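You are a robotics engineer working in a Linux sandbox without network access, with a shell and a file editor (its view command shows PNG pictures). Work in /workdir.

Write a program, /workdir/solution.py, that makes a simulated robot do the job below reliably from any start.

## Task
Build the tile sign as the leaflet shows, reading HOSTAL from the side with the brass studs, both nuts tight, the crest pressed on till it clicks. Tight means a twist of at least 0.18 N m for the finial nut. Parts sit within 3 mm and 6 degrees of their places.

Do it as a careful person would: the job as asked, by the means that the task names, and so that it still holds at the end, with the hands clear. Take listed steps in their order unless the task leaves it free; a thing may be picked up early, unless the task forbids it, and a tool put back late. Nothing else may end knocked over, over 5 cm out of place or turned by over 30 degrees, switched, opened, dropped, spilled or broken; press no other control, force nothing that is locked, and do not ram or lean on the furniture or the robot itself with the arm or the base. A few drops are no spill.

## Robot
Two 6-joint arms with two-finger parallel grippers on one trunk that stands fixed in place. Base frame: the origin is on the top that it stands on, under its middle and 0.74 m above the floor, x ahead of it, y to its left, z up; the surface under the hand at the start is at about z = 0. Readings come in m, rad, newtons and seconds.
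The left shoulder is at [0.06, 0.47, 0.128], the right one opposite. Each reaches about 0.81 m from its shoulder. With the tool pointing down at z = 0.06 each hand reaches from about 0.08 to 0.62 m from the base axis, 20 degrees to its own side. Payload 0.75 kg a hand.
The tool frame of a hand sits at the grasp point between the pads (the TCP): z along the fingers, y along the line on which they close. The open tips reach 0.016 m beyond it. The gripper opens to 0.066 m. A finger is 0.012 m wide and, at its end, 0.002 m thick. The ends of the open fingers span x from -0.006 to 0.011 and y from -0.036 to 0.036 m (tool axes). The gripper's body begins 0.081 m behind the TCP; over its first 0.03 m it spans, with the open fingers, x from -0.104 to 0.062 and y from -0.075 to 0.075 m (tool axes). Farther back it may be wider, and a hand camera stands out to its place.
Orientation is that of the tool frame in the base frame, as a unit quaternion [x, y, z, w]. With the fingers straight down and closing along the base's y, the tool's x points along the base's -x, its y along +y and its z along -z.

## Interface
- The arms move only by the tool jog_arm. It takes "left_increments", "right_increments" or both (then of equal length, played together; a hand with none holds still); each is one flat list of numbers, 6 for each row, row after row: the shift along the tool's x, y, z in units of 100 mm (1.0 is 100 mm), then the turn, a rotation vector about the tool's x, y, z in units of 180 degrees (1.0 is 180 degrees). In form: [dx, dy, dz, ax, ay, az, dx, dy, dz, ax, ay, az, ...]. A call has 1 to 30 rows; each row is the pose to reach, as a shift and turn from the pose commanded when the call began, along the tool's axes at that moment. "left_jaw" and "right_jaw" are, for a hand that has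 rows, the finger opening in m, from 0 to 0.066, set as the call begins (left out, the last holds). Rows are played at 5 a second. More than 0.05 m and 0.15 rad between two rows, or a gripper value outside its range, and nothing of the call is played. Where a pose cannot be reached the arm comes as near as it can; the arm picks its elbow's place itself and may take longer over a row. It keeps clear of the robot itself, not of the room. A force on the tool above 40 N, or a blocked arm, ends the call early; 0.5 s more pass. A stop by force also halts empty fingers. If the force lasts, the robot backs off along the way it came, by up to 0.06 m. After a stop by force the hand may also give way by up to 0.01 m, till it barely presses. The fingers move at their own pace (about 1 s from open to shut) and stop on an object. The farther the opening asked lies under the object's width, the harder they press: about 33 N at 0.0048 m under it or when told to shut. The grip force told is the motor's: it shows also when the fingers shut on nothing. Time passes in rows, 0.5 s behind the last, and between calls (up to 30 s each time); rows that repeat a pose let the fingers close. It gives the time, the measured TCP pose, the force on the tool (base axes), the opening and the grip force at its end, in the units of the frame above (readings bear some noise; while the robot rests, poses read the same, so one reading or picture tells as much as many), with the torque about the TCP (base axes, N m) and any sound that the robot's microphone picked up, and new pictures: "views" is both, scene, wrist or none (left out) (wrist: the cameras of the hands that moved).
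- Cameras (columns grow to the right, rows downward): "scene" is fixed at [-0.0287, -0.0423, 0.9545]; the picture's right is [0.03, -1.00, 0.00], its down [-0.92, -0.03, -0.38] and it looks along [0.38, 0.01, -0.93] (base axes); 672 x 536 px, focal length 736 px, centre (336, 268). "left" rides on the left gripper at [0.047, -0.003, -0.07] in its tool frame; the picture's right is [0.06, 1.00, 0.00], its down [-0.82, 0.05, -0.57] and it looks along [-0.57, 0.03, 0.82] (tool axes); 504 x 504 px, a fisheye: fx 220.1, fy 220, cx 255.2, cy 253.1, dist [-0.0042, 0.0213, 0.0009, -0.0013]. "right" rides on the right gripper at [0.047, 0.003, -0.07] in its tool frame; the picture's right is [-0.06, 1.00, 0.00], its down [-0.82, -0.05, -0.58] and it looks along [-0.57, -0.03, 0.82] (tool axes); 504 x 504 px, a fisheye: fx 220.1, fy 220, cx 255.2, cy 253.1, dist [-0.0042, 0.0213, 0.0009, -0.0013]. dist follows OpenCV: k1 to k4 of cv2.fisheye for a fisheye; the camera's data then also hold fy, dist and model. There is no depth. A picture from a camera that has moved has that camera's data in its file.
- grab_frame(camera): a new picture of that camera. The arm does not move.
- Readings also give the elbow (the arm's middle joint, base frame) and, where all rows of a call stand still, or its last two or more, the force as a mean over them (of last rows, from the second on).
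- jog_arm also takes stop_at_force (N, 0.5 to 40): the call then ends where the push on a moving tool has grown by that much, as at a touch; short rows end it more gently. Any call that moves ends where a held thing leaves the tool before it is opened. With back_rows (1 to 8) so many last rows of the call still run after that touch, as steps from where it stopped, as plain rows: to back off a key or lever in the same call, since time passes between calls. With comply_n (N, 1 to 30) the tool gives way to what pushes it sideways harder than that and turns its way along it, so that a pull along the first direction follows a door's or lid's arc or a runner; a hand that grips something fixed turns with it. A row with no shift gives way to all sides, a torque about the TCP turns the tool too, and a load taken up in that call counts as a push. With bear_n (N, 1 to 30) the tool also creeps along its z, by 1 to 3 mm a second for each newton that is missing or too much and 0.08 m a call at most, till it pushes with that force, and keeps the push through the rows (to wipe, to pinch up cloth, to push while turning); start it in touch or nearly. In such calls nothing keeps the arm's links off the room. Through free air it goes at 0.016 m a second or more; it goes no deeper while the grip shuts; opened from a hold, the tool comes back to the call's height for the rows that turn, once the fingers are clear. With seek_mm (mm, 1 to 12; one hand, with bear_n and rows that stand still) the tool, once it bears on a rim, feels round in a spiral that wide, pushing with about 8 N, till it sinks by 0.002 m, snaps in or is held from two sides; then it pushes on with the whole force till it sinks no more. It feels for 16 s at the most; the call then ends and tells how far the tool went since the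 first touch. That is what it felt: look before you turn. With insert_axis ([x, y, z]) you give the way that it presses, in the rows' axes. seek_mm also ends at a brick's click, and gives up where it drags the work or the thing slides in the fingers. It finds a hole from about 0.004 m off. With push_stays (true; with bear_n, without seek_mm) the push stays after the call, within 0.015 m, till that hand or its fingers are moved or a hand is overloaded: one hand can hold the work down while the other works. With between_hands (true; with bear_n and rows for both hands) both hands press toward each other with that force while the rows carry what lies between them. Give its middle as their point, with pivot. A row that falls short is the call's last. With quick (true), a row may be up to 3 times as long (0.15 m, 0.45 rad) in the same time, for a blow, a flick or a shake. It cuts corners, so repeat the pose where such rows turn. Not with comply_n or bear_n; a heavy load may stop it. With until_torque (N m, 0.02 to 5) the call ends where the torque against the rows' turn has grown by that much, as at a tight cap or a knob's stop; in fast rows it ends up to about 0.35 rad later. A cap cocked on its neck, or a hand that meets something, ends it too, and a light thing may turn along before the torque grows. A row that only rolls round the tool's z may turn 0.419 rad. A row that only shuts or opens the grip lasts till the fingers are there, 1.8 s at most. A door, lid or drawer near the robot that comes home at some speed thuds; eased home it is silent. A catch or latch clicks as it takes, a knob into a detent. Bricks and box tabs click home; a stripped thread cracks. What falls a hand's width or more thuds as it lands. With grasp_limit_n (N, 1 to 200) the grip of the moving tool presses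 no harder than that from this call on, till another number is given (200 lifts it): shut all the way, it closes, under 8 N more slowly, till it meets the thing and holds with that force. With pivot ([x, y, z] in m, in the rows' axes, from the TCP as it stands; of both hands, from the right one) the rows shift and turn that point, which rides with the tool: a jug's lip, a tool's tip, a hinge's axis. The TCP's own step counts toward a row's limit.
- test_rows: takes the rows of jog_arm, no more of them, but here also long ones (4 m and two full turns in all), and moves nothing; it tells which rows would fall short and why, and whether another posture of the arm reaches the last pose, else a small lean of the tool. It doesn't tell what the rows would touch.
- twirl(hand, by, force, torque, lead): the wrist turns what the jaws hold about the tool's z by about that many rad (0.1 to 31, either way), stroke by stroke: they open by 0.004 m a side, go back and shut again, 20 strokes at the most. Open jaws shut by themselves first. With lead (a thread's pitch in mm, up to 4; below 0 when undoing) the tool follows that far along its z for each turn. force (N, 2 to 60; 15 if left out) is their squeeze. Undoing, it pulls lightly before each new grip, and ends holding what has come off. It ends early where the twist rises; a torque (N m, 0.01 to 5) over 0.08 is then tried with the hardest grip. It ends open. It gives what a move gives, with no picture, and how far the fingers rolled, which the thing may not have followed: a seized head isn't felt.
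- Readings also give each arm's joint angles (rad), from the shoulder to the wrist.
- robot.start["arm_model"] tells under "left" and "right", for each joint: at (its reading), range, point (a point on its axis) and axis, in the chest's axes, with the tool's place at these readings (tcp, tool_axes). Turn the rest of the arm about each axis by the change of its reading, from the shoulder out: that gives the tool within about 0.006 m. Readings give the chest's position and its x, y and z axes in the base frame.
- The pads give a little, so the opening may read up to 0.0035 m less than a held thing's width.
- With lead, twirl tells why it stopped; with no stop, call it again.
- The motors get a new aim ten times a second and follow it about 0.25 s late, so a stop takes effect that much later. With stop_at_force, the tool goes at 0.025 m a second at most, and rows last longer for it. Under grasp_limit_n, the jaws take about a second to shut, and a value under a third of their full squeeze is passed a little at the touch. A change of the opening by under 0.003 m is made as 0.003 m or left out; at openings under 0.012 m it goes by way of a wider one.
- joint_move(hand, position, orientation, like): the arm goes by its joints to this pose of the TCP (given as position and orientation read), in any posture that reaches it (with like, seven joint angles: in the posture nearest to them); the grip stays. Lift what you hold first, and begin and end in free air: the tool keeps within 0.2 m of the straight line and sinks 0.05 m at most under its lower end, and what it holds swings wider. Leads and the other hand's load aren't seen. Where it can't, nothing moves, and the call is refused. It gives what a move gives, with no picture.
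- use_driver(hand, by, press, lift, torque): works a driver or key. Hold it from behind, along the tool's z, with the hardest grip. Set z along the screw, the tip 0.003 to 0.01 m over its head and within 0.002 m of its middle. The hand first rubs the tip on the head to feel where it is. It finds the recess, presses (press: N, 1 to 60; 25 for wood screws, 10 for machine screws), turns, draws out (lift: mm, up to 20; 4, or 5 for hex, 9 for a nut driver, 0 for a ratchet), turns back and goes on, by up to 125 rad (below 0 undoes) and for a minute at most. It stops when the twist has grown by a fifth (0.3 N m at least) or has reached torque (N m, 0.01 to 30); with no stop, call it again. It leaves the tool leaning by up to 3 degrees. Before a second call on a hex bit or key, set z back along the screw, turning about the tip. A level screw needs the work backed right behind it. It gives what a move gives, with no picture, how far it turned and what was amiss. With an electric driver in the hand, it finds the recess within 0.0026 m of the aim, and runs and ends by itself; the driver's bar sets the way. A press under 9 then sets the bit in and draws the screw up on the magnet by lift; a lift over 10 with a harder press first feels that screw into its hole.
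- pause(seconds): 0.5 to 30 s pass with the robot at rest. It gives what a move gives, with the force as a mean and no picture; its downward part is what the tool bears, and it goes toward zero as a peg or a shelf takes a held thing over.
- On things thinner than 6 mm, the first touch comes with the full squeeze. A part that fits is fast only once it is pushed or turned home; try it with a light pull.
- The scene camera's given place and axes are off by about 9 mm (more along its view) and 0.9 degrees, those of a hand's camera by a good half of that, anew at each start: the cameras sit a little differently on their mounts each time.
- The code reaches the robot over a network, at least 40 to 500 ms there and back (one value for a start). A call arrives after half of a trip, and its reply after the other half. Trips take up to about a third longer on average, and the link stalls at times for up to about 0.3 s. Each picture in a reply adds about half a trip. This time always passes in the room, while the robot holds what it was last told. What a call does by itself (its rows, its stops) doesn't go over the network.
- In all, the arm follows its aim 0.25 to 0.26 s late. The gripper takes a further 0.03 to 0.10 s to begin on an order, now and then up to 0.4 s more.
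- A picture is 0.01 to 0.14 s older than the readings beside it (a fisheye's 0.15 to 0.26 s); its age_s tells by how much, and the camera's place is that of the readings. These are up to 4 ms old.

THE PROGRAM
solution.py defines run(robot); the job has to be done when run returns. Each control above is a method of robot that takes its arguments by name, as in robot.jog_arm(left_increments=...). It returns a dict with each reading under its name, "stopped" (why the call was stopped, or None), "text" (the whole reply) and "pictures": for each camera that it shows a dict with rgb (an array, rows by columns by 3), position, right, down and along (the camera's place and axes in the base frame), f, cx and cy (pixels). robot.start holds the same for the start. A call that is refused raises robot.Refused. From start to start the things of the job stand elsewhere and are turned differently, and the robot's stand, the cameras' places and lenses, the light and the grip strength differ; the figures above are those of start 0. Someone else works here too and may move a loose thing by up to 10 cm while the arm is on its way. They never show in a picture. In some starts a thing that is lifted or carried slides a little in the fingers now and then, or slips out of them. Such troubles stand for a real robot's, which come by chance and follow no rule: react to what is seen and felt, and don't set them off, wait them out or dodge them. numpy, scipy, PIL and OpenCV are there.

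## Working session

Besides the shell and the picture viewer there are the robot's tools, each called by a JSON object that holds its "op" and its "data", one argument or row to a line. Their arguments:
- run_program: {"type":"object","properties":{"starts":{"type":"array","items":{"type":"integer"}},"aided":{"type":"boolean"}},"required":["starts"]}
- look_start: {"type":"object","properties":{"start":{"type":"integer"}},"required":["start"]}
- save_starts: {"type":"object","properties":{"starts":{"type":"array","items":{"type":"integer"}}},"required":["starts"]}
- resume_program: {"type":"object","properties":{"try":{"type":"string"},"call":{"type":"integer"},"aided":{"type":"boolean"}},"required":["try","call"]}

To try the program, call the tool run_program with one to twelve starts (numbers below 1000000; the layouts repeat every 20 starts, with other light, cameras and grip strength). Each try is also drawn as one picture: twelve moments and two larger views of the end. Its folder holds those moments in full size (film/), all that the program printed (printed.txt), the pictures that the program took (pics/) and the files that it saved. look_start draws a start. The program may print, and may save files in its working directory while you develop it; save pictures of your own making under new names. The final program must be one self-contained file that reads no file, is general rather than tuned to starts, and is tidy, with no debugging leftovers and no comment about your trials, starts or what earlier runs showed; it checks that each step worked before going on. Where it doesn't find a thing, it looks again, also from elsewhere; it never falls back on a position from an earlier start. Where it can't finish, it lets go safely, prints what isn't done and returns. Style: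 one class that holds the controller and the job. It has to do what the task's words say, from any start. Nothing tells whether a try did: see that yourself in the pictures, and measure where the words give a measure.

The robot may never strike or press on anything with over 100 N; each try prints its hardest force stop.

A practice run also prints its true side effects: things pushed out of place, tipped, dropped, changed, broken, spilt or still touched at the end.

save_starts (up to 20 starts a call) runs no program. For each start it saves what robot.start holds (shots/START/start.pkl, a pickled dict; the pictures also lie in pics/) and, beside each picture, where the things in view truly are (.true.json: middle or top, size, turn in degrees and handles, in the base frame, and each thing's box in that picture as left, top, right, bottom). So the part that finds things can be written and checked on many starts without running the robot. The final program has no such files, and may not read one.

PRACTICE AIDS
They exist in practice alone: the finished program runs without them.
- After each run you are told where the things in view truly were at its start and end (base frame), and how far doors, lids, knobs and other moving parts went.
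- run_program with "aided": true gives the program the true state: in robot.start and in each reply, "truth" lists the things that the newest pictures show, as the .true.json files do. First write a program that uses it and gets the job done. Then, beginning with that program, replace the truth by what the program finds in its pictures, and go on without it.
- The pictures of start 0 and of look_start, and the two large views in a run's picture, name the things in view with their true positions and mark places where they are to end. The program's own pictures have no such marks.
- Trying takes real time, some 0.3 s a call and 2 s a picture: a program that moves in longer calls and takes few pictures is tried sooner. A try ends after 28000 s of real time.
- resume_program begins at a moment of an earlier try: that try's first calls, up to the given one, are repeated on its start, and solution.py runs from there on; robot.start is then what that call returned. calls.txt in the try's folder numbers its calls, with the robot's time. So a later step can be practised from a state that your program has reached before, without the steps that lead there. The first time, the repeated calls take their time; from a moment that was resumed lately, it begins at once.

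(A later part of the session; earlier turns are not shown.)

```bash
cd /workdir; cat src/f_job.py
```

```text
    # ------------------------------------------------------------------------------- surveying

    def tour(self, attempt):
        """Takes fresh pictures of the table with the free hands, on later attempts from other places."""
        self.views = []
        for arm in self.arms:
            self.park(arm)
            self.look(arm)
        for arm in [arm for arm in self.arms if not arm.holding]:
            for x, y, z, tilt in TOUR:
                if not attempt:
                    self.hover(arm, x, y, z, tilt)
                elif not self.watch(arm, self.random.uniform((x - 0.08, y - 0.12, 0), (x + 0.15, y + 0.2, 0))
                                    * (1, arm.side, 0) + 0.03 * Z, nearest=0.24):
                    continue
                self.look(arm)
            self.park(arm)

    def find_board(self):
        for attempt in range(4):
            self.board.pose, self.views = None, []
            for arm in self.arms:
                self.hover(arm, 0.22 + 0.03 * attempt, 0.33 - 0.04 * attempt, 0.24, 0)
                self.look(arm)
            self.place_board()
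            supports = []
            for arm in self.arms:
                self.look(arm)
                supports.append(self.board.support)
            if min(supports) > 0.45:
                return
        raise RuntimeError('the board was not found')

    def survey(self, wanted):
        """Looks for things until the wanted ones are found; gives those missing.

        Loose things that the new pictures do not show in their believed places are looked for too.
        """
        for attempt in range(4):
            if all(thing.pose is not None for thing in wanted):
                break
            for thing in self.things:
                thing.credit = 0.0
            self.tour(attempt)
            for thing in self.things:
                if thing.credit < -15 and thing.parent is self.board:
                    self.forget(thing)
            for thing in self.things:
                if thing.pose is None:
                    self.find(thing, self.views)
        return [thing for thing in wanted if thing.pose is None]

    def look_closer(self, thing):
        """Checks from close by how a small or fallen thing lies, and finds it anew there if in doubt."""
        point = apply(self.frame(thing), thing.shape.centres[0])
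        arm = self.arms[int(point[1] < 0)]
        self.park(self.other(arm))
        self.views, supports = [], []
        for line in (X, Y, -Y):
            if self.watch(arm, point, nearest=0.17, lines=line[None]):
                self.look(arm)
                supports.append(thing.support)
        if supports and (thing.paint == 'brass' or np.median(supports) < 0.75) and not self.find(thing, self.views):
            self.lose(thing, f'the {thing.name} is not where it seemed to be')

    # ------------------------------------------------------------------------------- handling

    def settle(self, arm, tool, tolerance):
        """Goes to a pose and corrects until the fingertips are within a tolerance of their place."""
        for _ in range(5):
            self.reach(arm, tool)
            if np.linalg.norm(self.miss(arm, tool, 0.012 * Z)) < tolerance:
                break

    def take(self, arm, thing, grasp):
        """Closes a hand on a thing, wherever it stands or is held."""
        def backed(distance):
            return self.frame(thing) @ grasp.pose @ pose(-distance * Z)

        def room(opening):
            return self.clearance(arm, self.postures(arm, backed(GRAZE)), opening, self.obstacles(without=thing))

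        self.set_jaws(arm, grasp.width + (WIDE if room(grasp.width + WIDE) > 0 else NARROW))
        self.travel(arm, self.postures(arm, backed(0.055)))
        for distance in (0.028, 0.006):
            view = self.look(arm)
            if thing.parent is self.board:
                self.track(thing, view)
                self.expect(thing, 0.4)
            if room(None) <= 0:
                raise RuntimeError(f'there is no room to take the {thing.name} this way')
            self.settle(arm, backed(distance), 3.5 * MM)
        self.settle(arm, backed(0), 1.5 * MM)
        self.grip(arm, thing, grasp)
        believed = inverse(self.frame(arm)) @ self.frame(thing)
        slide = difference(believed, inverse(grasp.pose)) * (1, 0, 1, 0, 1, 0)
        self.put(thing, arm, self.frame(arm) @ nudge(inverse(grasp.pose), slide), 1, 1)
        self.slacken(thing, 1.2)
        arm.holding, arm.grasp = thing, grasp

    def grip(self, arm, thing, grasp, newtons=200):
        """Shuts the fingers, and checks by their opening that the thing is between them."""
        self.set_jaws(arm, 0, newtons)
        if not -4.5 * MM < arm.opening - grasp.width < 2.5 * MM:
            if thing.parent is self.other(arm):
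                raise RuntimeError(f'the {thing.name} could not be handed over')
            self.lose(thing, f'the fingers missed the {thing.name}')

    def let_go(self, arm):
        """Opens a hand and draws it back along its fingers."""
        arm.holding = None
        self.set_jaws(arm, arm.opening + WIDE)
        self.reach(arm, self.frame(arm) @ pose(-0.055 * Z), 0.015, touching=True)

    def carry(self, arm, frame):
        """Takes the held thing to a pose in free air, and sees whether it has slid in the fingers."""
        self.travel(arm, self.postures(arm, frame @ inverse(arm.holding.pose)))
        self.look(arm)

    def observe(self, arm, points, tools=(), lines=None):
        """Has the other hand look at points of this hand's load, by default across the plane in which it may slide.

        It keeps out of this hand's way to some tool poses.
        """
        helper, tool = self.other(arm), self.frame(arm)
        way = np.vstack([apply(each, hand_shape(66).points) for each in (tool, *tools)])
        self.slacken(arm.holding, 2.3)
        for point in sorted(points, key=lambda point: -arm.side * point[1]):
            if self.watch(helper, point, way, lines=np.outer((1, -1), tool[:3, 1]) if lines is None else lines):
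                self.look(helper)

    def show_print(self, arm):
        """Holds a tile up with its face toward the other hand's camera, to see which way up it is."""
        tile, frames = arm.holding, self.stations(arm.holding)[1]
        tools = frames @ inverse(tile.pose)
        self.carry(arm, frames[np.argmin(
            strain(self.postures(arm, tools)) + 2 * tools[:, 2, 2] + 4 * frames[:, :3, 0] @ (0, -arm.side, 0.5))])
        self.observe(arm, apply(self.frame(tile), tile.shape.centres[:1]), lines=self.frame(tile)[None, :3, 0])
        upright = self.heed_print(tile, self.views[-1:]) if tile.support > 0.7 else 0
        tile.tumbled = abs(upright) < 0.5
        if upright < 0:
            arm.grasp = Record(width=arm.grasp.width, cost=0, final=False)

    def hand_over(self, giver, hold):
        """Passes a thing to the other hand, unless it turns out to have slid too far for that."""
        thing, corners = giver.holding, giver.holding.shape.corners
        self.carry(giver, hold.frame)
        self.observe(giver, apply(self.frame(thing), thing.shape.centres[:1]))
        if self.share(Record(pose=inverse(thing.pose), width=giver.grasp.width), hold.grasp):
            if np.abs(apply(self.frame(thing), corners) - apply(hold.frame, corners)).max() > 0.01:
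                self.carry(giver, hold.frame)
            self.take(hold.arm, thing, hold.grasp)
            self.let_go(giver)
            self.park(giver)

    def set_down(self, arm, frame):
        thing = arm.holding
        self.carry(arm, pose(LIFT * Z) @ frame)
        for height in (0.012, 0.004):
            self.settle(arm, pose(height * Z) @ frame @ inverse(thing.pose), 3 * MM)
        self.reach(arm, pose(-2 * MM * Z) @ frame @ inverse(thing.pose), 0.003, touching=True)
        self.put(thing, self.board, frame, 0, 0)
        thing.tumbled = False
        self.loosen(thing, 4)
        self.let_go(arm)
        self.look(arm)

    def put_away(self, arm):
        """Lays what a hand holds on a free place of the board, if possible in a way in which it rests."""
        thing, obstacles = arm.holding, self.obstacles(arm)
        for rest in (*thing.rests, pose(rotation=self.frame(thing)[:3, :3]), *thing.falls):
            frames = self.resting(thing, self.free_spots(thing, 70) @ rest)
            tools = pose(SHORT * Z) @ frames @ inverse(thing.pose)
            for k in np.argsort(strain(self.postures(arm, tools))):
                if self.hindrance(arm, tools[k], arm.grasp.width, LIFT, obstacles) < 8:
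                    return self.set_down(arm, frames[k])
        raise RuntimeError(f'there is no place to lay the {thing.name} down')

    def wipe(self, thing, point, step):
        """Presses the shut fingers on a thing, over a point of it, and draws it along; tells whether a hand could."""
        obstacles, above = self.obstacles(without=thing), apply(self.frame(thing), point) + 0.1 * Z
        touch = above - cast([(thing.shape, self.frame(thing))], above, -Z[None])[0] * Z
        lying = self.floor(touch + step) + np.ptp(thing.shape.corners, axis=0).min()
        step = step + np.clip(lying - touch[2], -0.015, 0) * Z
        along, across = self.random.normal(size=(2, 100, 1, 3))
        way = np.vstack([LIFT * Z, np.linspace(0 * Z, step, 10), step + LIFT * Z])
        tools = pose(way) @ tool_pose(touch, 0.3 * along * (1, 1, 0) - Z, across) @ pose((-3 * MM, 0, -0.016))
        joints = np.array([self.postures(arm, tools) for arm in self.arms])
        costs = strain(joints).max(2) + 6 * tools[:, 0, 2, 2] + np.ptp(joints, axis=2).max(2)
        for side, k in zip(*np.unravel_index(np.argsort(costs, None)[:np.isfinite(costs).sum()], costs.shape)):
            arm, (_, start, *_, end, away) = self.arms[side], tools[k]
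            if all(self.clearance(arm, each, 0, obstacles) > 3 * MM for each in joints[side, k]):
                self.park(self.other(arm))
                self.set_jaws(arm, 0)
                self.travel(arm, joints[side, k, 0])
                self.look(arm)
                self.settle(arm, pose(8 * MM * Z) @ start, 3 * MM)
                for tool in (pose(-6 * MM * Z) @ start, pose(-6 * MM * Z) @ end, away):
                    self.reach(arm, tool, 0.005, touching=True)
                self.forget(thing)
                return True
        return False

    def make_room(self, thing):
        """Slides a thing that lies too tightly for a grasp into the open, or else the bar if that pens it in."""
        bar, points = self.bar, apply(self.frame(thing), thing.shape.points)
        beside_tenon = 0.025 * Y
        if any(self.wipe(thing, thing.shape.centres[0] + beside_tenon * (thing is bar), step)
               for step in self.ways_out(thing)):
            return
        if bar is not thing and bar.pose is not None and gap(bar.shape, self.frame(bar), points) < 0.04:
            self.wipe(bar, beside_tenon, -0.017 * X)

    def fetch(self, thing):
        """Gets a part into a hand in a grasp that can fit it.

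        Gives the arm, the chosen home, and whether the part is engaged there already.
        """
        for _ in range(12):
            if thing.parent is self.board and (thing.tumbled or thing.paint == 'brass'):
                self.look_closer(thing)
            holds = self.plan(thing)
            if holds is None:
                if hasattr(thing.parent, 'shoulder'):
                    self.put_away(thing.parent)
                elif thing.tumbled and thing.parent is self.board:
                    self.make_room(thing)
                self.lose(thing, f'no chain of grasps led from where the {thing.name} was to its place')
            first, second, *rest = holds
            arm = first.arm
            self.park(self.other(arm))
            if thing.parent is self.stand:
                self.take(arm, thing, first.grasp)
                return arm, self.nearest_home(thing, self.frame(thing)), True
            if arm.holding is None:
                self.take(arm, thing, first.grasp)
                self.reach(arm, pose(self.lift_for(thing) * Z) @ self.frame(arm), touching=True)
            elif thing.tumbled and thing.name in WORD:
                self.show_print(arm)
            elif second.kind == 'air':
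                self.hand_over(arm, rest[0])
            elif second.kind == 'board':
                self.set_down(arm, second.frame)
            else:
                return arm, inverse(self.frame(self.stand)) @ second.frame, False
        raise RuntimeError(f'the {thing.name} could not be brought into a fitting grasp')

    # -------------------------------------------------------------------------------- fitting

    def above(self, arm, home, height_mm):
        """The tool pose that holds the part at a height above its home; the crest's home shares the bar's play."""
        play = self.bar.pose[:2, 3] if arm.holding is self.crest else (0, 0)
        return self.frame(self.stand) @ pose((*play, height_mm * MM)) @ home @ inverse(arm.holding.pose)

    def bring(self, arm, home, height_mm, sights):
        """Carries the part over its home, and has the other hand look at points of it, given in millimetres."""
        arm.holding.brought = True
        self.carry(arm, self.above(arm, home, height_mm) @ arm.holding.pose)
        self.expect(self.stand, 0.45)
        self.settle(arm, self.above(arm, home, height_mm - 4), 5 * MM)
        self.observe(arm, apply(self.frame(self.stand) @ home, np.array(sights) * MM),
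                     [self.above(arm, home, height) for height in (0, height_mm / 2)])

    def look_both(self):
        for arm in self.arms:
            self.look(arm)
            self.expect(self.stand, 0.45)

    def enter(self, arm, home, keys, gate, depth, lean=0):
        """Lines up the part's key points over an opening, and eases them in by a depth; all is in millimetres.

        The opening takes hold of the part `gate` above its home; well inside, the part may lean along the
        stand on a side that guides it. A part that lags behind the hand's aim has met a rim, and is lifted
        and lined up again.
        """
        part = arm.holding

        def aim(height):
            shift = (aside + lean * (height < -12) * Y) * MM
            return self.above(arm, pose(shift) @ home, gate + height), apply(part.pose, np.array(keys) * MM)

        def level():
            return self.miss(arm, *aim(0))[:, 2].max() / MM

        for attempt in range(7):
            aside = np.r_[self.random.normal(size=2), 0] * 0.28 * attempt
            self.settle(arm, aim(13)[0], 4 * MM)
            for approach in range(6):
                self.reach(arm, aim(9)[0])
                self.creep(arm, *aim(6))
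                if not approach:
                    self.look_both()
                for height in (4, 2):
                    self.creep(arm, *aim(height))
                if np.abs(self.miss(arm, *aim(2))[:, :2]).max() < (0.8 + 0.15 * approach) * MM:
                    break
            for height in np.arange(-3, -depth - 9, -4):
                self.creep(arm, *aim(height), touching=True)
                if not -depth - 1.5 < level() < height + 6:
                    break
            self.unsettle(self.stand, (0.2, 0.2, 0), (0, 0, 0.05))
            self.slacken(part, 0.8)
            self.look_both()
            if level() < -depth:
                return
            self.reach(arm, pose((9 - level()) * MM * Z) @ self.frame(arm), touching=True)
        raise RuntimeError(f'the {part.name} would not go in')

    def leave(self, arm, home):
        """Lets go of a part that has been brought home."""
        self.put(arm.holding, self.stand, self.frame(self.stand) @ home, (1, 1, 3), 1)
        arm.holding.fitted = True
        self.let_go(arm)

    def insert_tile(self, tile):
        arm, home, engaged = self.fetch(tile)
        if not engaged:
            self.bring(arm, home, 95, [(0, 0, 70)])
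            end = (tile is self.tiles[0]) - (tile is self.tiles[-1])
            top = END_TOP if end else POST_TOP
            self.enter(arm, home, ((0, -25, 0), (0, 25, 0)), top - RAIL_TOP, top - POST_TOP + 9, lean=1.8 * end)
            for height in (32, 15):
                self.reach(arm, self.above(arm, home, height), 0.005, touching=True)
        self.reach(arm, self.above(arm, home, -1), 0.005, touching=True)
        self.leave(arm, home)

    def place_bar(self, bar):
        arm, home, engaged = self.fetch(bar)
        if not engaged:
            holes = np.array([(0, -STUD_OUT, 0), (0, STUD_OUT, 0)])
            self.bring(arm, home, 38, holes + 20 * Z)
            self.enter(arm, home, holes, STUD_TOP - END_TOP, 4.5)
        self.reach(arm, self.above(arm, home, -2), 0.003, touching=True)
        self.leave(arm, home)

    def assign_studs(self, nut, other):
        """Gives each nut the stud that lies more on its side."""
        seats = sorted(pose(np.array([(0, end * STUD_OUT, END_TOP + BAR_THICK) for end in (-1, 1)]) * MM),
                       key=lambda seat: (self.frame(self.stand) @ seat)[1, 3],
                       reverse=self.frame(nut)[1, 3] > self.frame(self.stand if other.pose is None else other)[1, 3])
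        nut.homes, other.homes = (seat @ turn(Z, np.arange(12) * 30 * DEG) for seat in seats)

    def screw_nut(self, nut):
        """Sets a nut on its stud, runs it down with a light grip, and tightens it with a firm one."""
        if nut.homes is None:
            self.assign_studs(nut, self.nuts[nut is self.nuts[0]])
        arm, home, engaged = self.fetch(nut)
        if not engaged:
            self.bring(arm, home, 35, [(0, 0, 15)])
            self.enter(arm, home, ((0, 0, 0),), STUD_TOP - END_TOP - BAR_THICK, 2.5)
            self.reach(arm, self.above(arm, home, 1), 0.003, touching=True)
            if self.miss(arm, self.above(arm, home, 0), np.zeros(3))[2] < 4 * MM:
                self.lose(self.stand, f'the {nut.name} sank beside its stud')
            self.park(self.other(arm))
        seat = self.frame(self.stand) @ nut.homes[0]
        self.put(nut, self.stand, seat @ pose((inverse(seat) @ self.frame(nut))[2, 3] * Z), 0.3, 0.3)
        arm.holding, snug, enough = None, False, TIGHT
        for _ in range(18):
            if snug:
                twist = self.tighten(arm)
                if twist > enough:
                    nut.fitted = True
                    return self.let_go(arm)
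                snug, enough = twist > 0.15, max(enough - 0.03, 0.26)
            else:
                snug = self.roll(arm, STROKE, until_torque=0.12)['stopped'] is not None
            self.regrip(arm, nut, snug)
        raise RuntimeError(f'the {nut.name} did not come tight')

    def regrip(self, arm, nut, firmly):
        """Opens, rises clear of the bar, turns back, and grips anew: lightly on the axis, or firmly mid-pad."""
        def tool(aside):
            axis = self.frame(nut) @ arm.grasp.pose
            return tool_pose(axis[:3, 3], axis[:3, 2], self.frame(arm)[:3, 1]) @ pose(-aside * X)

        self.set_jaws(arm, arm.grasp.width + 0.016)
        if np.linalg.norm(self.miss(arm, tool(0), 0.012 * Z)[:2]) > 0.016:
            raise RuntimeError(f'the fingers slid off the {nut.name}')
        self.settle(arm, pose(3 * MM * Z) @ tool(0), 3.5 * MM)
        self.roll(arm, -STROKE)
        self.unsettle(nut, (0, 0, 1.2), 0)
        self.look(arm)
        self.settle(arm, tool(2.5 * MM * firmly), (1.2 if firmly else 2.5) * MM)
        self.grip(arm, nut, arm.grasp, 200 if firmly else 18)

    def tighten(self, arm):
        """Turns on in small steps, until the twist is ample or the fingers wander; gives the twist reached.

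        The twist rises and falls as the fingers ride over the nut's facets, so its peak is what counts.
        """
        start, twists = self.frame(arm), [0, 0]
        while len(twists) < 20 and sorted(twists)[-2] <= TIGHT and (
                np.linalg.norm(self.miss(arm, start, 0.012 * Z)[:2]) < 4.5 * MM):
            twists.append(self.roll(arm, arm.aim[5] + 0.04)[arm.name + '_wrist_torque'][2])
        return sorted(twists)[-2]

    def press_crest(self, crest):
        arm, home, engaged = self.fetch(crest)
        keys = np.array(((0, -10, -STEM_END), (0, 10, -STEM_END)))
        if not engaged:
            self.bring(arm, home, 35, [(0, 0, -25)])
            self.enter(arm, home, keys, TENON_TOP - BAR_THICK, 3.2)
        self.sounds = []
        for height in (2, 0):
            self.creep(arm, self.above(arm, home, height), apply(crest.pose, keys * MM), touching=True)
        rest, point = arm.aim, self.frame(crest)[:3, 3]
        levers = np.array([np.cross(point - frame[:3, 3], -Z) @ frame[:3, :3] @ axis
                           for (axis, _), frame in zip(CHAIN, links(arm.shoulder, arm.joints + arm.offset))])
        for newtons in range(8, 40, 5):
            stopped = self.jog(arm, np.array([rest + newtons * levers / STIFFNESS] * 3))['stopped']
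            clicked = any(word in sound for sound in self.sounds for word in ('snap', 'click'))
            if clicked or stopped:
                break
        self.jog(arm, np.linspace(arm.aim, arm.joints - arm.droop, 5)[1:])
        if not clicked:
            raise RuntimeError('the crest did not click')
        self.leave(arm, home)

    def inspect(self, part):
        """Checks in pictures that a fitted part sits in its place."""
        point = apply(self.frame(part), part.shape.corners.max(0) * (0, 0, 0.8))
        for attempt in range(4):
            arm = self.arms[attempt % 2]
            if attempt < 2 or self.watch(arm, point):
                self.look(arm)
                error = min(np.abs(apply(part.pose, part.shape.corners) - apply(home, part.shape.corners))[:, 2].max()
                            for home in part.homes)
                if part.samples >= 25 and part.support > 0.5:
                    part.fitted = error < 3 * MM
                    if part.fitted:
                        return
        self.lose(part, f'the {part.name} does not sit in its place')

    # -------------------------------------------------------------------------------- the job

    def withdraw(self):
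        """After a mishap, gets the hands out of whatever they are near, free hands first."""
        for arm in sorted(self.arms, key=lambda arm: arm.holding is not None):
            with contextlib.suppress(*self.mishaps):
                self.synchronise(arm)
                if arm.holding and arm.holding.parent is arm:
                    self.set_jaws(arm, 0)
                    if self.frame(arm.holding)[2, 3] < 0.15:
                        self.reach(arm, pose(arm.holding.rise * Z) @ self.frame(arm), touching=True)
                elif arm.holding or self.frame(arm)[2, 3] < 0.16 or (
                        self.clearance(arm, arm.joints, arm.opening, self.obstacles(arm)) < 0.02):
                    self.let_go(arm)
        for arm in self.arms:
            if not arm.holding:
                self.set_jaws(arm, 0.066)
        for thing in self.known():
            if thing.parent is self.board:
                self.loosen(thing, 2)

    def install(self, part, fit):
        """Fits a part and checks it; after a mishap, finds it again and tries anew."""
        self.stand.doubted = 0
        for attempt in range(9):
            try:
                if attempt:
                    self.withdraw()
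                missing = self.survey([self.stand, part])
                if missing:
                    raise RuntimeError(f'the {missing[0].name} was not found')
                part.fitted = part.fitted and part.parent is self.stand
                if not part.fitted:
                    fit(part)
                return self.inspect(part)
            except self.mishaps as mishap:
                print(f'{part.name}: {mishap}')
        raise RuntimeError(f'the {part.name} could not be fitted')

    def build(self):
        """Does the leaflet's steps in their order, and leaves the hands clear."""
        try:
            self.find_board()
            self.survey(self.things)
            for tile in self.tiles:
                self.install(tile, self.insert_tile)
            self.install(self.bar, self.place_bar)
            for nut in self.nuts:
                self.install(nut, self.screw_nut)
            self.install(self.crest, self.press_crest)
            print('The sign is built.')
        except self.mishaps as mishap:
            left = [part.name for part in (*self.tiles, self.bar, *self.nuts, self.crest) if not part.fitted]
            print(f'Stopped, as {mishap}. Not fitted: {", ".join(left)}.')
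            with contextlib.suppress(*self.mishaps):
                self.withdraw()
        for arm in self.arms:
            with contextlib.suppress(*self.mishaps):
                if arm.holding:
                    self.put_away(arm)
                self.park(arm)


def run(robot):
    SignBuilder(robot).build()
```

```bash
cd /workdir; sed -n 25,70p runs/045_start313/log.txt | cut -c1-200; sed -n 155,185p runs/045_start313/log.txt | cut -c1-200
```

```text
      find A [309.6 -67.3  11.6] [0.99, -0.05, 0.09] 147 189
      find A [309.6 -67.4  11.6] [0.99, -0.05, 0.09] 146 187
      find A [307.8   8.3  16.4] [0.99, 0.02, -0.1] 133 173
   #576 travel r to[257.9 -50.5 135.3] q[ 78.   9. 105. -45.  51.  86.] droop[ 1.8 22.7 14.6 -3.3 -3.6  9.5]
   #577 look157 r stand:98/571 T:98/81 T@[  0.7 -27.7  14.9][-0.  -0.3  0.2]
   #578 travel r to[272.5 -43.6 125.8] q[ 73.   8. 110. -43.  37.  61.] droop[-1.4 17.8  8.5  2.6 -1.6 -3.2]
   #579 look158 r stand:96/638 T:98/88 T@[  0.7 -27.7  14.9][ 0.  -0.3  0.1]
   #580 travel r to[262.  -14.4 112. ] q[ 79.  47.  49. -36. 108. 151.] droop[ 2.6 22.3  6.   6.   0.8 -0.2]
   #581 look159 r stand:98/425 T:100/94 T@[  0.6 -27.9  14.9][-0.  -0.3  0.2]
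  plan A 
  plan A l:start:0 l:air:52 r:air:38 r:goal:0
   WIPE A [307.6 -27.5  14.3] [1.0, -0.01, -0.04] [140.7  44.8   0. ]
  plan A 
  plan A 
  plan A 
  plan A 
  plan A 
  plan A 
  plan A 
  plan A l:start:0 l:air:62 r:air:37 r:goal:0
   WIPE A [307.6 -27.5  14.3] [1.0, -0.01, -0.04] [134.   71.1  -0. ]
  plan A 
  plan A 
  plan A 
   WIPE bar [254.7  28.   24.2] [0.01, -0.0, 1.0] [-17.  -0.  -0.]
   #582 jaws r 0.0 -> 0.0 22.1N
   #584 travel r to[258.1   2.4  82.3] q[ 66.  32.  70.   3.  75. -10.] droop[-1.9 19.9 13.6  0.8 -1.6 -3.1]
   #585 look160 r stand:97/203 A:95/86
   #586 reach r by[ -2.4   4.4 -31.6] err[-0.2  1.1  1.4][0.2 0.  0. ] F[1.  0.1 1.1]
   #587 reach r by[  0.2  -1.1 -15.4] err[-0.1  1.5  7.3][ 0.1 -0.4 -0.1] F[-2.9 -5.8 11.9]
   #588 reach r by[-16.9  -1.5  -7.3] err[8.8 0.8 7.3][ 0.9 -0.9 -0.8] F[3.1 2.5 5.1]
   #589 reach r by[-8.8 -0.8 38.7] err[-1.4 -0.3 -1.6][-0.1 -0.  -0. ] F[ 0.5  1.4 -1.1]
   FORGET bar 881
   FORGET A 143
!! A: no chain of grasps led from where the A was to its place
   #592 jaws r 18.0 -> 18.1 0.0N
   #593 reach r by[ 0.4 -3.  54.9] err[ 0.1 -0.8 -0.7][-0.2  0.1 -0.2] F[ 0.3  1.1 -0.5]
   #594 jaws l 66.0 -> 65.7 0.1N
   #595 jaws r 66.0 -> 65.7 0.1N
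   #596 look161 l stand:90/105
   #597 travel r to[ 218.3 -360.8  254.1] q[ 34. -31. 114.   1.  97.  35.] droop[ 3.5  0.4  8.6 -0.3 -2.   5.4]
   #598 look162 r stand:92/24 secon:44/18
   #599 travel l to[219.3 107.4 218.1] q[-66.   6.  83.  -0.  90. -63.] droop[-7.  21.7  4.6 -0.1 -1.5  0.5]
   #600 look163 l stand:93/329
   #601 travel l to[300.2 112.9 203.7] q[-70.   5.  96.  35.  71. -78.] droop[-2.4 10.3  5.4 -6.4  3.7 -1. ]
   #602 look164 l stand:92/751
   #664 travel r to[261.7  -6.8 103.4] q[  70.   40.   52.   -8.   98. -102.] droop[ -2.4  33.7 -19.8   2.   13.9  -3. ]
   #665 look187 r stand:95/438 A:85/75
  plan A 
  plan A r:start:30 r:air:87 l:air:39 l:goal:30
   WIPE A [307.6 -26.1  15.2] [1.0, -0.01, -0.01] [143.1  21.   -0. ]
  plan A 
  plan A 
  plan A 
  plan A 
  plan A 
  plan A 
  plan A 
  plan A 
  plan A 
  plan A 
  plan A 
   WIPE bar [253.6  28.1  24.6] [-0.06, 0.0, -1.0] [-17.  -0.  -0.]
   #667 travel r to[ 216.2 -362.9  246.7] q[ 34. -31. 115.   2.  97.  35.] droop[-0.6  2.5 11.1 -1.  -6.8 -3.6]
   #668 jaws l 0.0 -> 0.0 20.8N
   #669 travel l to[246.2  -1.9  80.5] q[-69.  34.  67.   3.  80.  10.] droop[-10.7  20.8  11.4   0.2   6.6  -7. ]
   #670 look188 l stand:99/251 A:96/27
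   #671 reach l by[  5.7   1.  -29.8] err[ 5.9 -0.4  2.7][-0.5 -0.1  0.2] F[ 0.3 -0.4  1.4]
   #672 reach l by[-5.9  0.4 -2.7] err[-0.7 -1.3 -1.1][-0.1 -0.3 -0.2] F[ 0.8 -1.7  0.7]
   #673 reach l by[  0.7   1.3 -12.9] err[-0.5  0.4  6.7][-0.1  0.1  0.3] F[-1.8  3.7  9.7]
   #674 reach l by[-16.5  -0.4  -6.7] err[9.2 2.4 6.7][-0.8 -0.4  0.9] F[ 2.7 -2.4  4.4]
   #675 reach l by[-9.2 -2.4 39.3] err[ 0.2  3.5 -3.3][0.5 0.5 0.4] F[-0.1  1.5 -1.5]
   FORGET bar 761
   FORGET A 122
!! A: no chain of grasps led from where the A was to its place
   #677 jaws l 18.0 -> 18.1 0.0N
   #678 reach l by[-2.4 -2.4 54.9] err[ 0.7  2.6 -3.3][0.3 0.2 0.2] F[-0.1  1.1 -1.6]
```

```bash
cd /workdir; cat src/e_move.py
```

```text
    # --------------------------------------------------------------------------------- moving

    def jog(self, arm, rows, **options):
        """Plays commanded postures in one call."""
        tools = links(arm.shoulder, np.vstack([arm.aim, rows]))[-1]
        steps = difference(inverse(tools[0]) @ tools[1:], pose()) / np.repeat((0.1, np.pi), 3)
        options[arm.name + '_increments'] = steps.ravel().tolist()
        reply = self.take_readings(self.robot.jog_arm(**options))
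        arm.aim = rows[-1]
        if reply['stopped']:
            self.lose_aim(arm)
        if arm.holding and arm.opening < arm.grasp.width - 4.5 * MM:
            thing, arm.holding = arm.holding, None
            if thing.parent is arm:
                self.lose(thing, f'the {thing.name} slipped out of the fingers')
        return reply

    @staticmethod
    def lose_aim(arm):
        """After a move that ended by itself, the command can only be guessed from the readings."""
        arm.aim, arm.heading, arm.synced = arm.joints - arm.droop, np.zeros(6), False

    def synchronise(self, arm):
        """Makes the robot's commanded pose known again, by an absolute move on the spot, where that is allowed."""
        self.lose_aim(arm)
        tool = links(arm.shoulder, arm.aim)[-1]
        with contextlib.suppress(self.robot.Refused):
            self.take_readings(self.robot.joint_move(
                hand=arm.name, position=tool[:3, 3].tolist(), like=np.insert(arm.signs * arm.aim, 2, 0).tolist(),
                orientation=Rotation.from_matrix(tool[:3, :3]).as_quat().tolist()))
            arm.synced = True

    def follow(self, arm, path, pace, touching=False):
        """Follows closely spaced postures, commanding each joint ahead by its friction and droop.

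        The droop is learned anew from where the arm comes to rest, unless it may touch something.
        """
        commands, anchor = [arm.aim], path[0]
        for joints in path:
            moved = np.abs(joints - anchor) > 0.001
            arm.heading = np.where(moved, np.sign(joints - anchor), arm.heading)
            anchor = np.where(moved, joints, anchor)
            commands.append(joints - arm.droop + FRICTION * arm.heading)
        rows = np.vstack([evenly(arm.shoulder, np.array(commands), pace)[1:], commands[-1]])
        for first in range(0, len(rows), 22):
            reply = self.jog(arm, rows[first:first + 22])
            if reply['stopped']:
                raise RuntimeError(f'the {arm.name} arm was stopped: {reply["stopped"]}')
        if not touching and np.linalg.norm(reply[arm.name + '_wrist_force']) < 11:
            droop = arm.joints - arm.aim + FRICTION * arm.heading
            if np.abs(droop).max() > 0.12:
                self.lose_aim(arm)
                raise RuntimeError(f'the {arm.name} arm fell short of its aim')
            arm.droop = droop
        return reply

    def postures(self, arm, tools):
        """The joint readings at which the tool truly stands at poses."""
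        return joints_for(arm.shoulder, tools) - arm.offset

    def reach(self, arm, tool, pace=0.008, touching=False):
        """Moves the tool in a straight line."""
        start = self.frame(arm)
        path = self.postures(arm, nudge(start, np.linspace(0, 1, 25)[:, None] * difference(tool, start)))
        if np.abs(np.diff(path, axis=0)).max() > 0.1 or (np.abs(path - path.clip(LOWEST, HIGHEST)) > 0.12).any():
            raise RuntimeError(f'a pose is out of the {arm.name} arm\'s reach')
        return self.follow(arm, path, pace, touching)

    def miss(self, arm, tool, points):
        """How far points that ride with the hand are from where a tool pose would put them."""
        return apply(self.frame(arm), points) - apply(tool, points)

    def creep(self, arm, tool, points, touching=False):
        """Sinks to a tool pose's height, taking up only a part of the points' other misses.

        Whole corrections would reverse the stiff joints and overshoot.
        """
        here, miss = self.frame(arm), self.miss(arm, tool, points)
        spokes = apply(here, points) - apply(here, points.mean(0))
        twist = np.cross(spokes, miss).sum(0) / ((spokes ** 2).sum() + 0.04 ** 2)
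        sink = miss[:, 2].mean() if touching else miss[:, 2].min()
        return self.reach(arm, nudge(here, -np.r_[0.6 * miss[:, :2].mean(0), sink, 0.6 * twist]), 0.003, touching)

    def roll(self, arm, angle, **options):
        """Turns the last joint alone, to an angle."""
        count = int(abs(angle - arm.aim[5]) / 0.4) + 1
        return self.jog(arm, np.linspace(arm.aim, np.r_[arm.aim[:5], angle], count + 1)[1:], **options)

    def set_jaws(self, arm, opening, newtons=200):
        jaw = {arm.name + '_jaw': float(np.clip(opening, 0, 0.066))}
        return self.jog(arm, np.array([arm.aim] * 2), grasp_limit_n=newtons, **jaw)

    def obstacles(self, arm=None, without=None):
        """Points on all that stands about and, for a given arm, on the other arm and its load."""
        parts = [(thing.shape, self.frame(thing)) for thing in self.known()
                 if thing is not without and (arm is None or thing is not arm.holding)]
        parts += [(self.robot_body, pose())] + (self.arm_parts(self.other(arm)) if arm else [])
        return np.vstack([apply(frame, body.points) for body, frame in parts])

    def clearance(self, arm, joints, opening, obstacles, load=None):
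        """The least gap between an arm in a posture, with its load, and obstacles or the floor."""
        frames = links(arm.shoulder, joints + arm.offset)
        parts = [(hand_shape(opening and min(round(opening / MM), 66)), frames[-1]), (LIMB, frames[3])]
        parts += [(load.shape, frames[-1] @ load.pose)] if load else []
        corners = np.vstack([apply(frame, body.corners) for body, frame in parts])
        return min((corners[:, 2] - self.floor(corners)).min(), *[gap(*part, obstacles) for part in parts])

    def travel(self, arm, goal):
        """Moves through free air to a posture, over or round what is in the way."""
        if not arm.synced:
            self.synchronise(arm)
        room = functools.partial(self.clearance, arm, opening=arm.opening, obstacles=self.obstacles(arm),
                                 load=arm.holding)
        ends = np.array([arm.joints, goal])
        tight = np.array([min(room(joints), 0.016) for joints in ends]) - 3 * MM
        lifts = np.array([(0, -1, 0, 0, np.cos(joints[3]), 0) for joints in ends])
        for attempt in range(120):
            height, stray = (0.12 * attempt, 0) if attempt < 5 else (self.random.uniform(0, 0.6), 0.1 + attempt / 250)
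            vias = np.clip(ends + height * lifts + stray * self.random.normal(size=(2, 6)), LOWEST, HIGHEST)
            stops = [ends[0], *vias, ends[1]]
            path = np.vstack([np.linspace(start, end, 40) for start, end in zip(stops, stops[1:])])
            checked = evenly(arm.shoulder, path, 0.02)
            way = np.linspace((0, 1), (1, 0), len(checked)) * 0.02 * (len(checked) - 1)
            needed = np.minimum((tight + 0.2 * way).min(1), 0.025)
            if all(room(checked[k]) >= needed[k] for k in self.random.permutation(len(checked))):
                return self.follow(arm, path, 0.02 if arm.holding else 0.035)
        raise RuntimeError(f'there is no free way for the {arm.name} arm')

    def hover(self, arm, x, y, z, tilt):
        """Takes the hand to a place on its own side, pointing down or tilted forward by some degrees."""
        goal = self.postures(arm, pose((x, arm.side * y, z)) @ turn(Y, np.pi - tilt * DEG))
        if np.abs(goal - arm.joints).max() > 0.08:
            self.travel(arm, goal)

    def park(self, arm):
        self.hover(arm, 0.22, 0.36, 0.25, 0)

    def watch(self, arm, point, keep_clear=np.zeros((0, 3)), nearest=0.15, lines=np.zeros((1, 3))):
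        """Takes a hand to where its camera has a close and open view of a point, rather along one of some lines."""
        count = 2000
        toward = unit(self.random.normal(size=(count, 3)) * (1, 1, 0.4) - 0.9 * Z)
        ranges = self.random.triangular(nearest, nearest, 0.45, count)
        eyes = point - ranges[:, None] * toward
        tools = tool_pose(eyes, toward, self.random.normal(size=(count, 3))) @ pose(-arm.camera.pose[:3, 3])
        joints = self.postures(arm, tools)
        costs = strain(joints) + 12 * ranges + 0.1 * np.abs(joints - arm.joints).sum(1)
        costs += 4 * (toward[:, 2] + 0.6) ** 2 - 3 * np.minimum((toward @ lines.T).max(1), 0.6)
        obstacles = np.vstack([self.obstacles(arm), keep_clear])
        scene = [(thing.shape, self.frame(thing)) for thing in self.known()] + self.arm_parts(self.other(arm))
        for k in np.argsort(costs)[:np.isfinite(costs).sum()]:
            sights = unit(point + 0.012 * np.r_[np.eye(3), -np.eye(3)] - eyes[k])
            if (cast(scene, eyes[k], sights)[0] > ranges[k] - 0.045).all() and (
                    self.clearance(arm, joints[k], arm.opening, obstacles) > 0.04):
                self.travel(arm, joints[k])
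                return True
        return False

    # ------------------------------------------------------------------------------- planning

    def hindrance(self, arm, tool, width, rise, obstacles):
        """How cramped a hand is that comes to a grasp and goes straight up by `rise`; infinite if it cannot.

        At a high cost, the fingers may open less than usual and stop a little short.
        """
        for cost, spare, back in ((0, WIDE, 0), (15, NARROW, GRAZE)):
            grasping = tool @ pose(-back * Z)
            joints = self.postures(arm, np.r_[grasping @ pose(np.outer((0, -0.02, -0.055), Z)),
                                              pose(np.outer((0, 0.5, 1), rise * Z)) @ grasping])
            room = np.minimum(joints - LOWEST, HIGHEST - joints).min()
            if room > -0.04 and np.ptp(joints, axis=0).max() < 1 and all(
                    self.clearance(arm, each, opening, obstacles) > 0
                    for each, opening in zip(joints, np.repeat((width + spare, width), 3))):
                body = min(self.clearance(arm, each, None, obstacles) for each in joints) - back
                return cost + 5 * max(1 - room / 0.2, 0) ** 2 + 7 * max(1 - body / 0.013, 0) ** 2
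        return np.inf

    @staticmethod
    def share(giving, taking):
        """Whether two hands can hold a thing by these grasps without coming near each other."""
        for spare in ((0, WIDE), (0, 0), (WIDE, 0)):
            first, second = (hand_shape(min(round((grasp.width + extra) / MM), 66))
                             for grasp, extra in zip((giving, taking), spare))
            points = apply(inverse(giving.pose) @ taking.pose, second.points)
            body = second.points[:, 2] < -0.06
            if gap(first, pose(), points[~body]) < 3.5 * MM or gap(first, pose(), points[body]) < 0.025:
                return False
        return True

    def lift_for(self, thing):
        """How far a thing is to be lifted from where it is: out of the stand, if it has got in there."""
        centre = apply(self.frame(thing), thing.shape.centres[:1])
        return thing.rise if gap(self.stand.shape, self.frame(self.stand), centre) < 0.03 else LIFT

    def free_spots(self, thing, count):
        """Poses, turned at random, of places on the board with room for a thing."""
        obstacles = self.obstacles(without=thing)
        spots = apply(self.board.pose, self.random.uniform((-0.13, -0.36, 0), (0.12, 0.36, 0), (400, 3)))
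        room = np.array([np.linalg.norm(obstacles[:, :2] - spot[:2], axis=1).min() for spot in spots])
        chosen = np.argsort(-np.minimum(room, 0.07), kind='stable')[:count]
        return pose(spots[chosen]) @ turn(Z, self.random.uniform(-np.pi, np.pi, count))

    def stations(self, thing):
        """Poses at which a thing may change grasp: lying on the board, and held in the air."""
        lying = [self.resting(thing, self.free_spots(thing, 70) @ seat) for seat in thing.seats]
        spots = self.random.uniform((0.22, -0.1, 0.22), (0.34, 0.1, 0.32), (600, 3))
        held = pose(spots) @ turn(self.random.normal(size=spots.shape) * 1.3)
        return np.reshape(lying, (-1, 4, 4)), held[apply(held, thing.shape.corners)[..., 2].min(1) > 0.16]

    def ways_out(self, thing):
        """Steps by which a lying thing can slide to where it lies flat and can be taken, the roomiest first."""
        frame, obstacles, middle = self.frame(thing), self.obstacles(without=thing), thing.shape.centres[0]
        flat = max((turn(Z, yaw * DEG) @ rest for rest in thing.rests for yaw in range(0, 360, 10)),
                   key=lambda flat: (flat * frame).sum())
        steps = unit(self.random.normal(size=(400, 3)) * (1, 1, 0)) * self.random.uniform(0.1, 0.39, (400, 1)) ** 2
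        ends = self.resting(thing, pose(apply(frame, middle) + steps) @ flat @ pose(-middle))
        room = np.minimum([gap(thing.shape, end, obstacles) for end in ends], 0.02) - 0.05 * np.abs(steps).sum(1)
        room -= np.abs(apply(inverse(self.board.pose), ends[:, :3, 3])) @ (0.1, 0.02, 0)
        tight = min(gap(thing.shape, frame, obstacles), 2 * MM) - 2 * MM
        free = (k for k in np.argsort(-room) if all(gap(thing.shape, each, obstacles) > tight for each in (
            ends[k], *pose(np.linspace(0 * Z, steps[k], 10)) @ frame)))
        for k in itertools.islice(free, 12):
            believed, thing.pose = thing.pose, inverse(self.board.pose) @ ends[k]
            holds, thing.pose = self.plan(thing), believed
            if holds:
                yield steps[k]

    def plan(self, thing):
        """The cheapest chain of holds that takes a thing to one of its homes; None if there is none.

        A hold is an arm, a grasp and the thing's pose. Holds come in pairs: where a grasp
        is taken and where it is given up. They are checked only when the search gets to them.
        """
        obstacles, goals = self.obstacles(without=thing), self.frame(self.stand) @ thing.homes
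        holder = next((arm for arm in self.arms if arm.holding is thing), None)
        grasps = list(thing.grasps)
        if holder:
            grasps.append(Record(**{**vars(holder.grasp), 'pose': inverse(thing.pose)}))
        lying, held = self.stations(thing)
        frames = np.r_[[self.frame(thing)], goals, lying, held]
        kinds = np.repeat(['start', 'goal', 'board', 'air'], (1, len(goals), len(lying), len(held)))
        poses = np.array([grasp.pose for grasp in grasps])
        tools = frames[:, None] @ poses
        awkward = np.array([grasp.cost for grasp in grasps]) / 2 + (kinds != 'air')[:, None] * (
            (1 + tools[..., 2, 2]) + 0.3 * np.maximum(tools[..., 2, 0], 0))
        lowest = (tools[..., 2, :3] @ hand_shape(None).corners.T).min(-1) + tools[..., 2, 3]
        awkward[lowest < np.where(kinds == 'air', 0.16, 0)[:, None]] = np.inf
        awkward[tools[..., 2, 3] - 0.2 * tools[..., 2, 2] < 0.11] = np.inf
        awkward[np.ix_(kinds == 'goal', [not grasp.final for grasp in grasps])] = np.inf
        costs = [strain(self.postures(arm, tools)) + awkward for arm in self.arms]
        facing = poses[:, :3, 2] @ poses[:, :3, 2].T
        crowding = np.where(facing < 0.1, 4 + 3 * (1 + facing) ** 2, np.inf)
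        rises = dict(start=self.lift_for(thing), goal=thing.rise, board=LIFT, air=0)

        @functools.lru_cache(maxsize=None)
        def cramped(side, grasp, station):
            short = SHORT * (kinds[station] == 'board' and grasp == len(thing.grasps))
            return self.hindrance(self.arms[side], pose(short * Z) @ tools[station, grasp], grasps[grasp].width,
                                  rises[kinds[station]], obstacles)

        endings = {}
        for side, grasp in np.ndindex(2, len(grasps)):
            options = sorted((costs[side][k, grasp], k) for k in np.flatnonzero(kinds == 'goal'))
            endings[side, grasp] = min(((cost + cramped(side, grasp, k), k) for cost, k in options[:2]
                                        if cost < np.inf), default=(np.inf, 0))
        queue, visited = [], set()

        def consider(cost, holds, checked=False):
            if cost < np.inf:
                rest = 0 if kinds[holds[-1][2]] == 'goal' else min(endings[holds[-1][:2]][0], 5)
                heapq.heappush(queue, (cost + rest, cost, holds, checked))

        for side, grasp in [(self.arms.index(holder), len(grasps) - 1)] if holder else endings:
            consider(0 if holder else costs[side][0, grasp], [(side, grasp, 0)], holder is not None)
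        while queue:
            _, cost, holds, checked = heapq.heappop(queue)
            side, grasp, station = holds[-1]
            if kinds[station] == 'goal':
                return [Record(arm=self.arms[side], grasp=grasps[grasp], frame=frames[station], kind=kinds[station])
                        for side, grasp, station in holds]
            if (side, grasp) in visited:
                continue
            if not checked:
                if kinds[station] != 'air' or self.share(grasps[holds[-2][1]], grasps[grasp]):
                    consider(cost + sum(cramped(*hold) for hold in holds[-2:]), holds, True)
                continue
            visited.add((side, grasp))
            ending, goal = endings[side, grasp]
            consider(cost + ending, holds + [(side, grasp, goal)])
            for taker in (0, 1):
                changing = np.select([kinds[:, None] == 'board', (kinds[:, None] == 'air') & (taker != side)],
                                     [3, crowding[grasp]], np.inf)
                totals = costs[side][:, grasp, None] + costs[taker] + changing
                for taken in np.flatnonzero(totals.min(0)[:len(thing.grasps)] < np.inf):
                    for station in np.argsort(totals[:, taken])[:4]:
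                        change = [(side, grasp, station), (taker, taken, station)]
                        consider(cost + totals[station, taken], holds + change)
        return None
```

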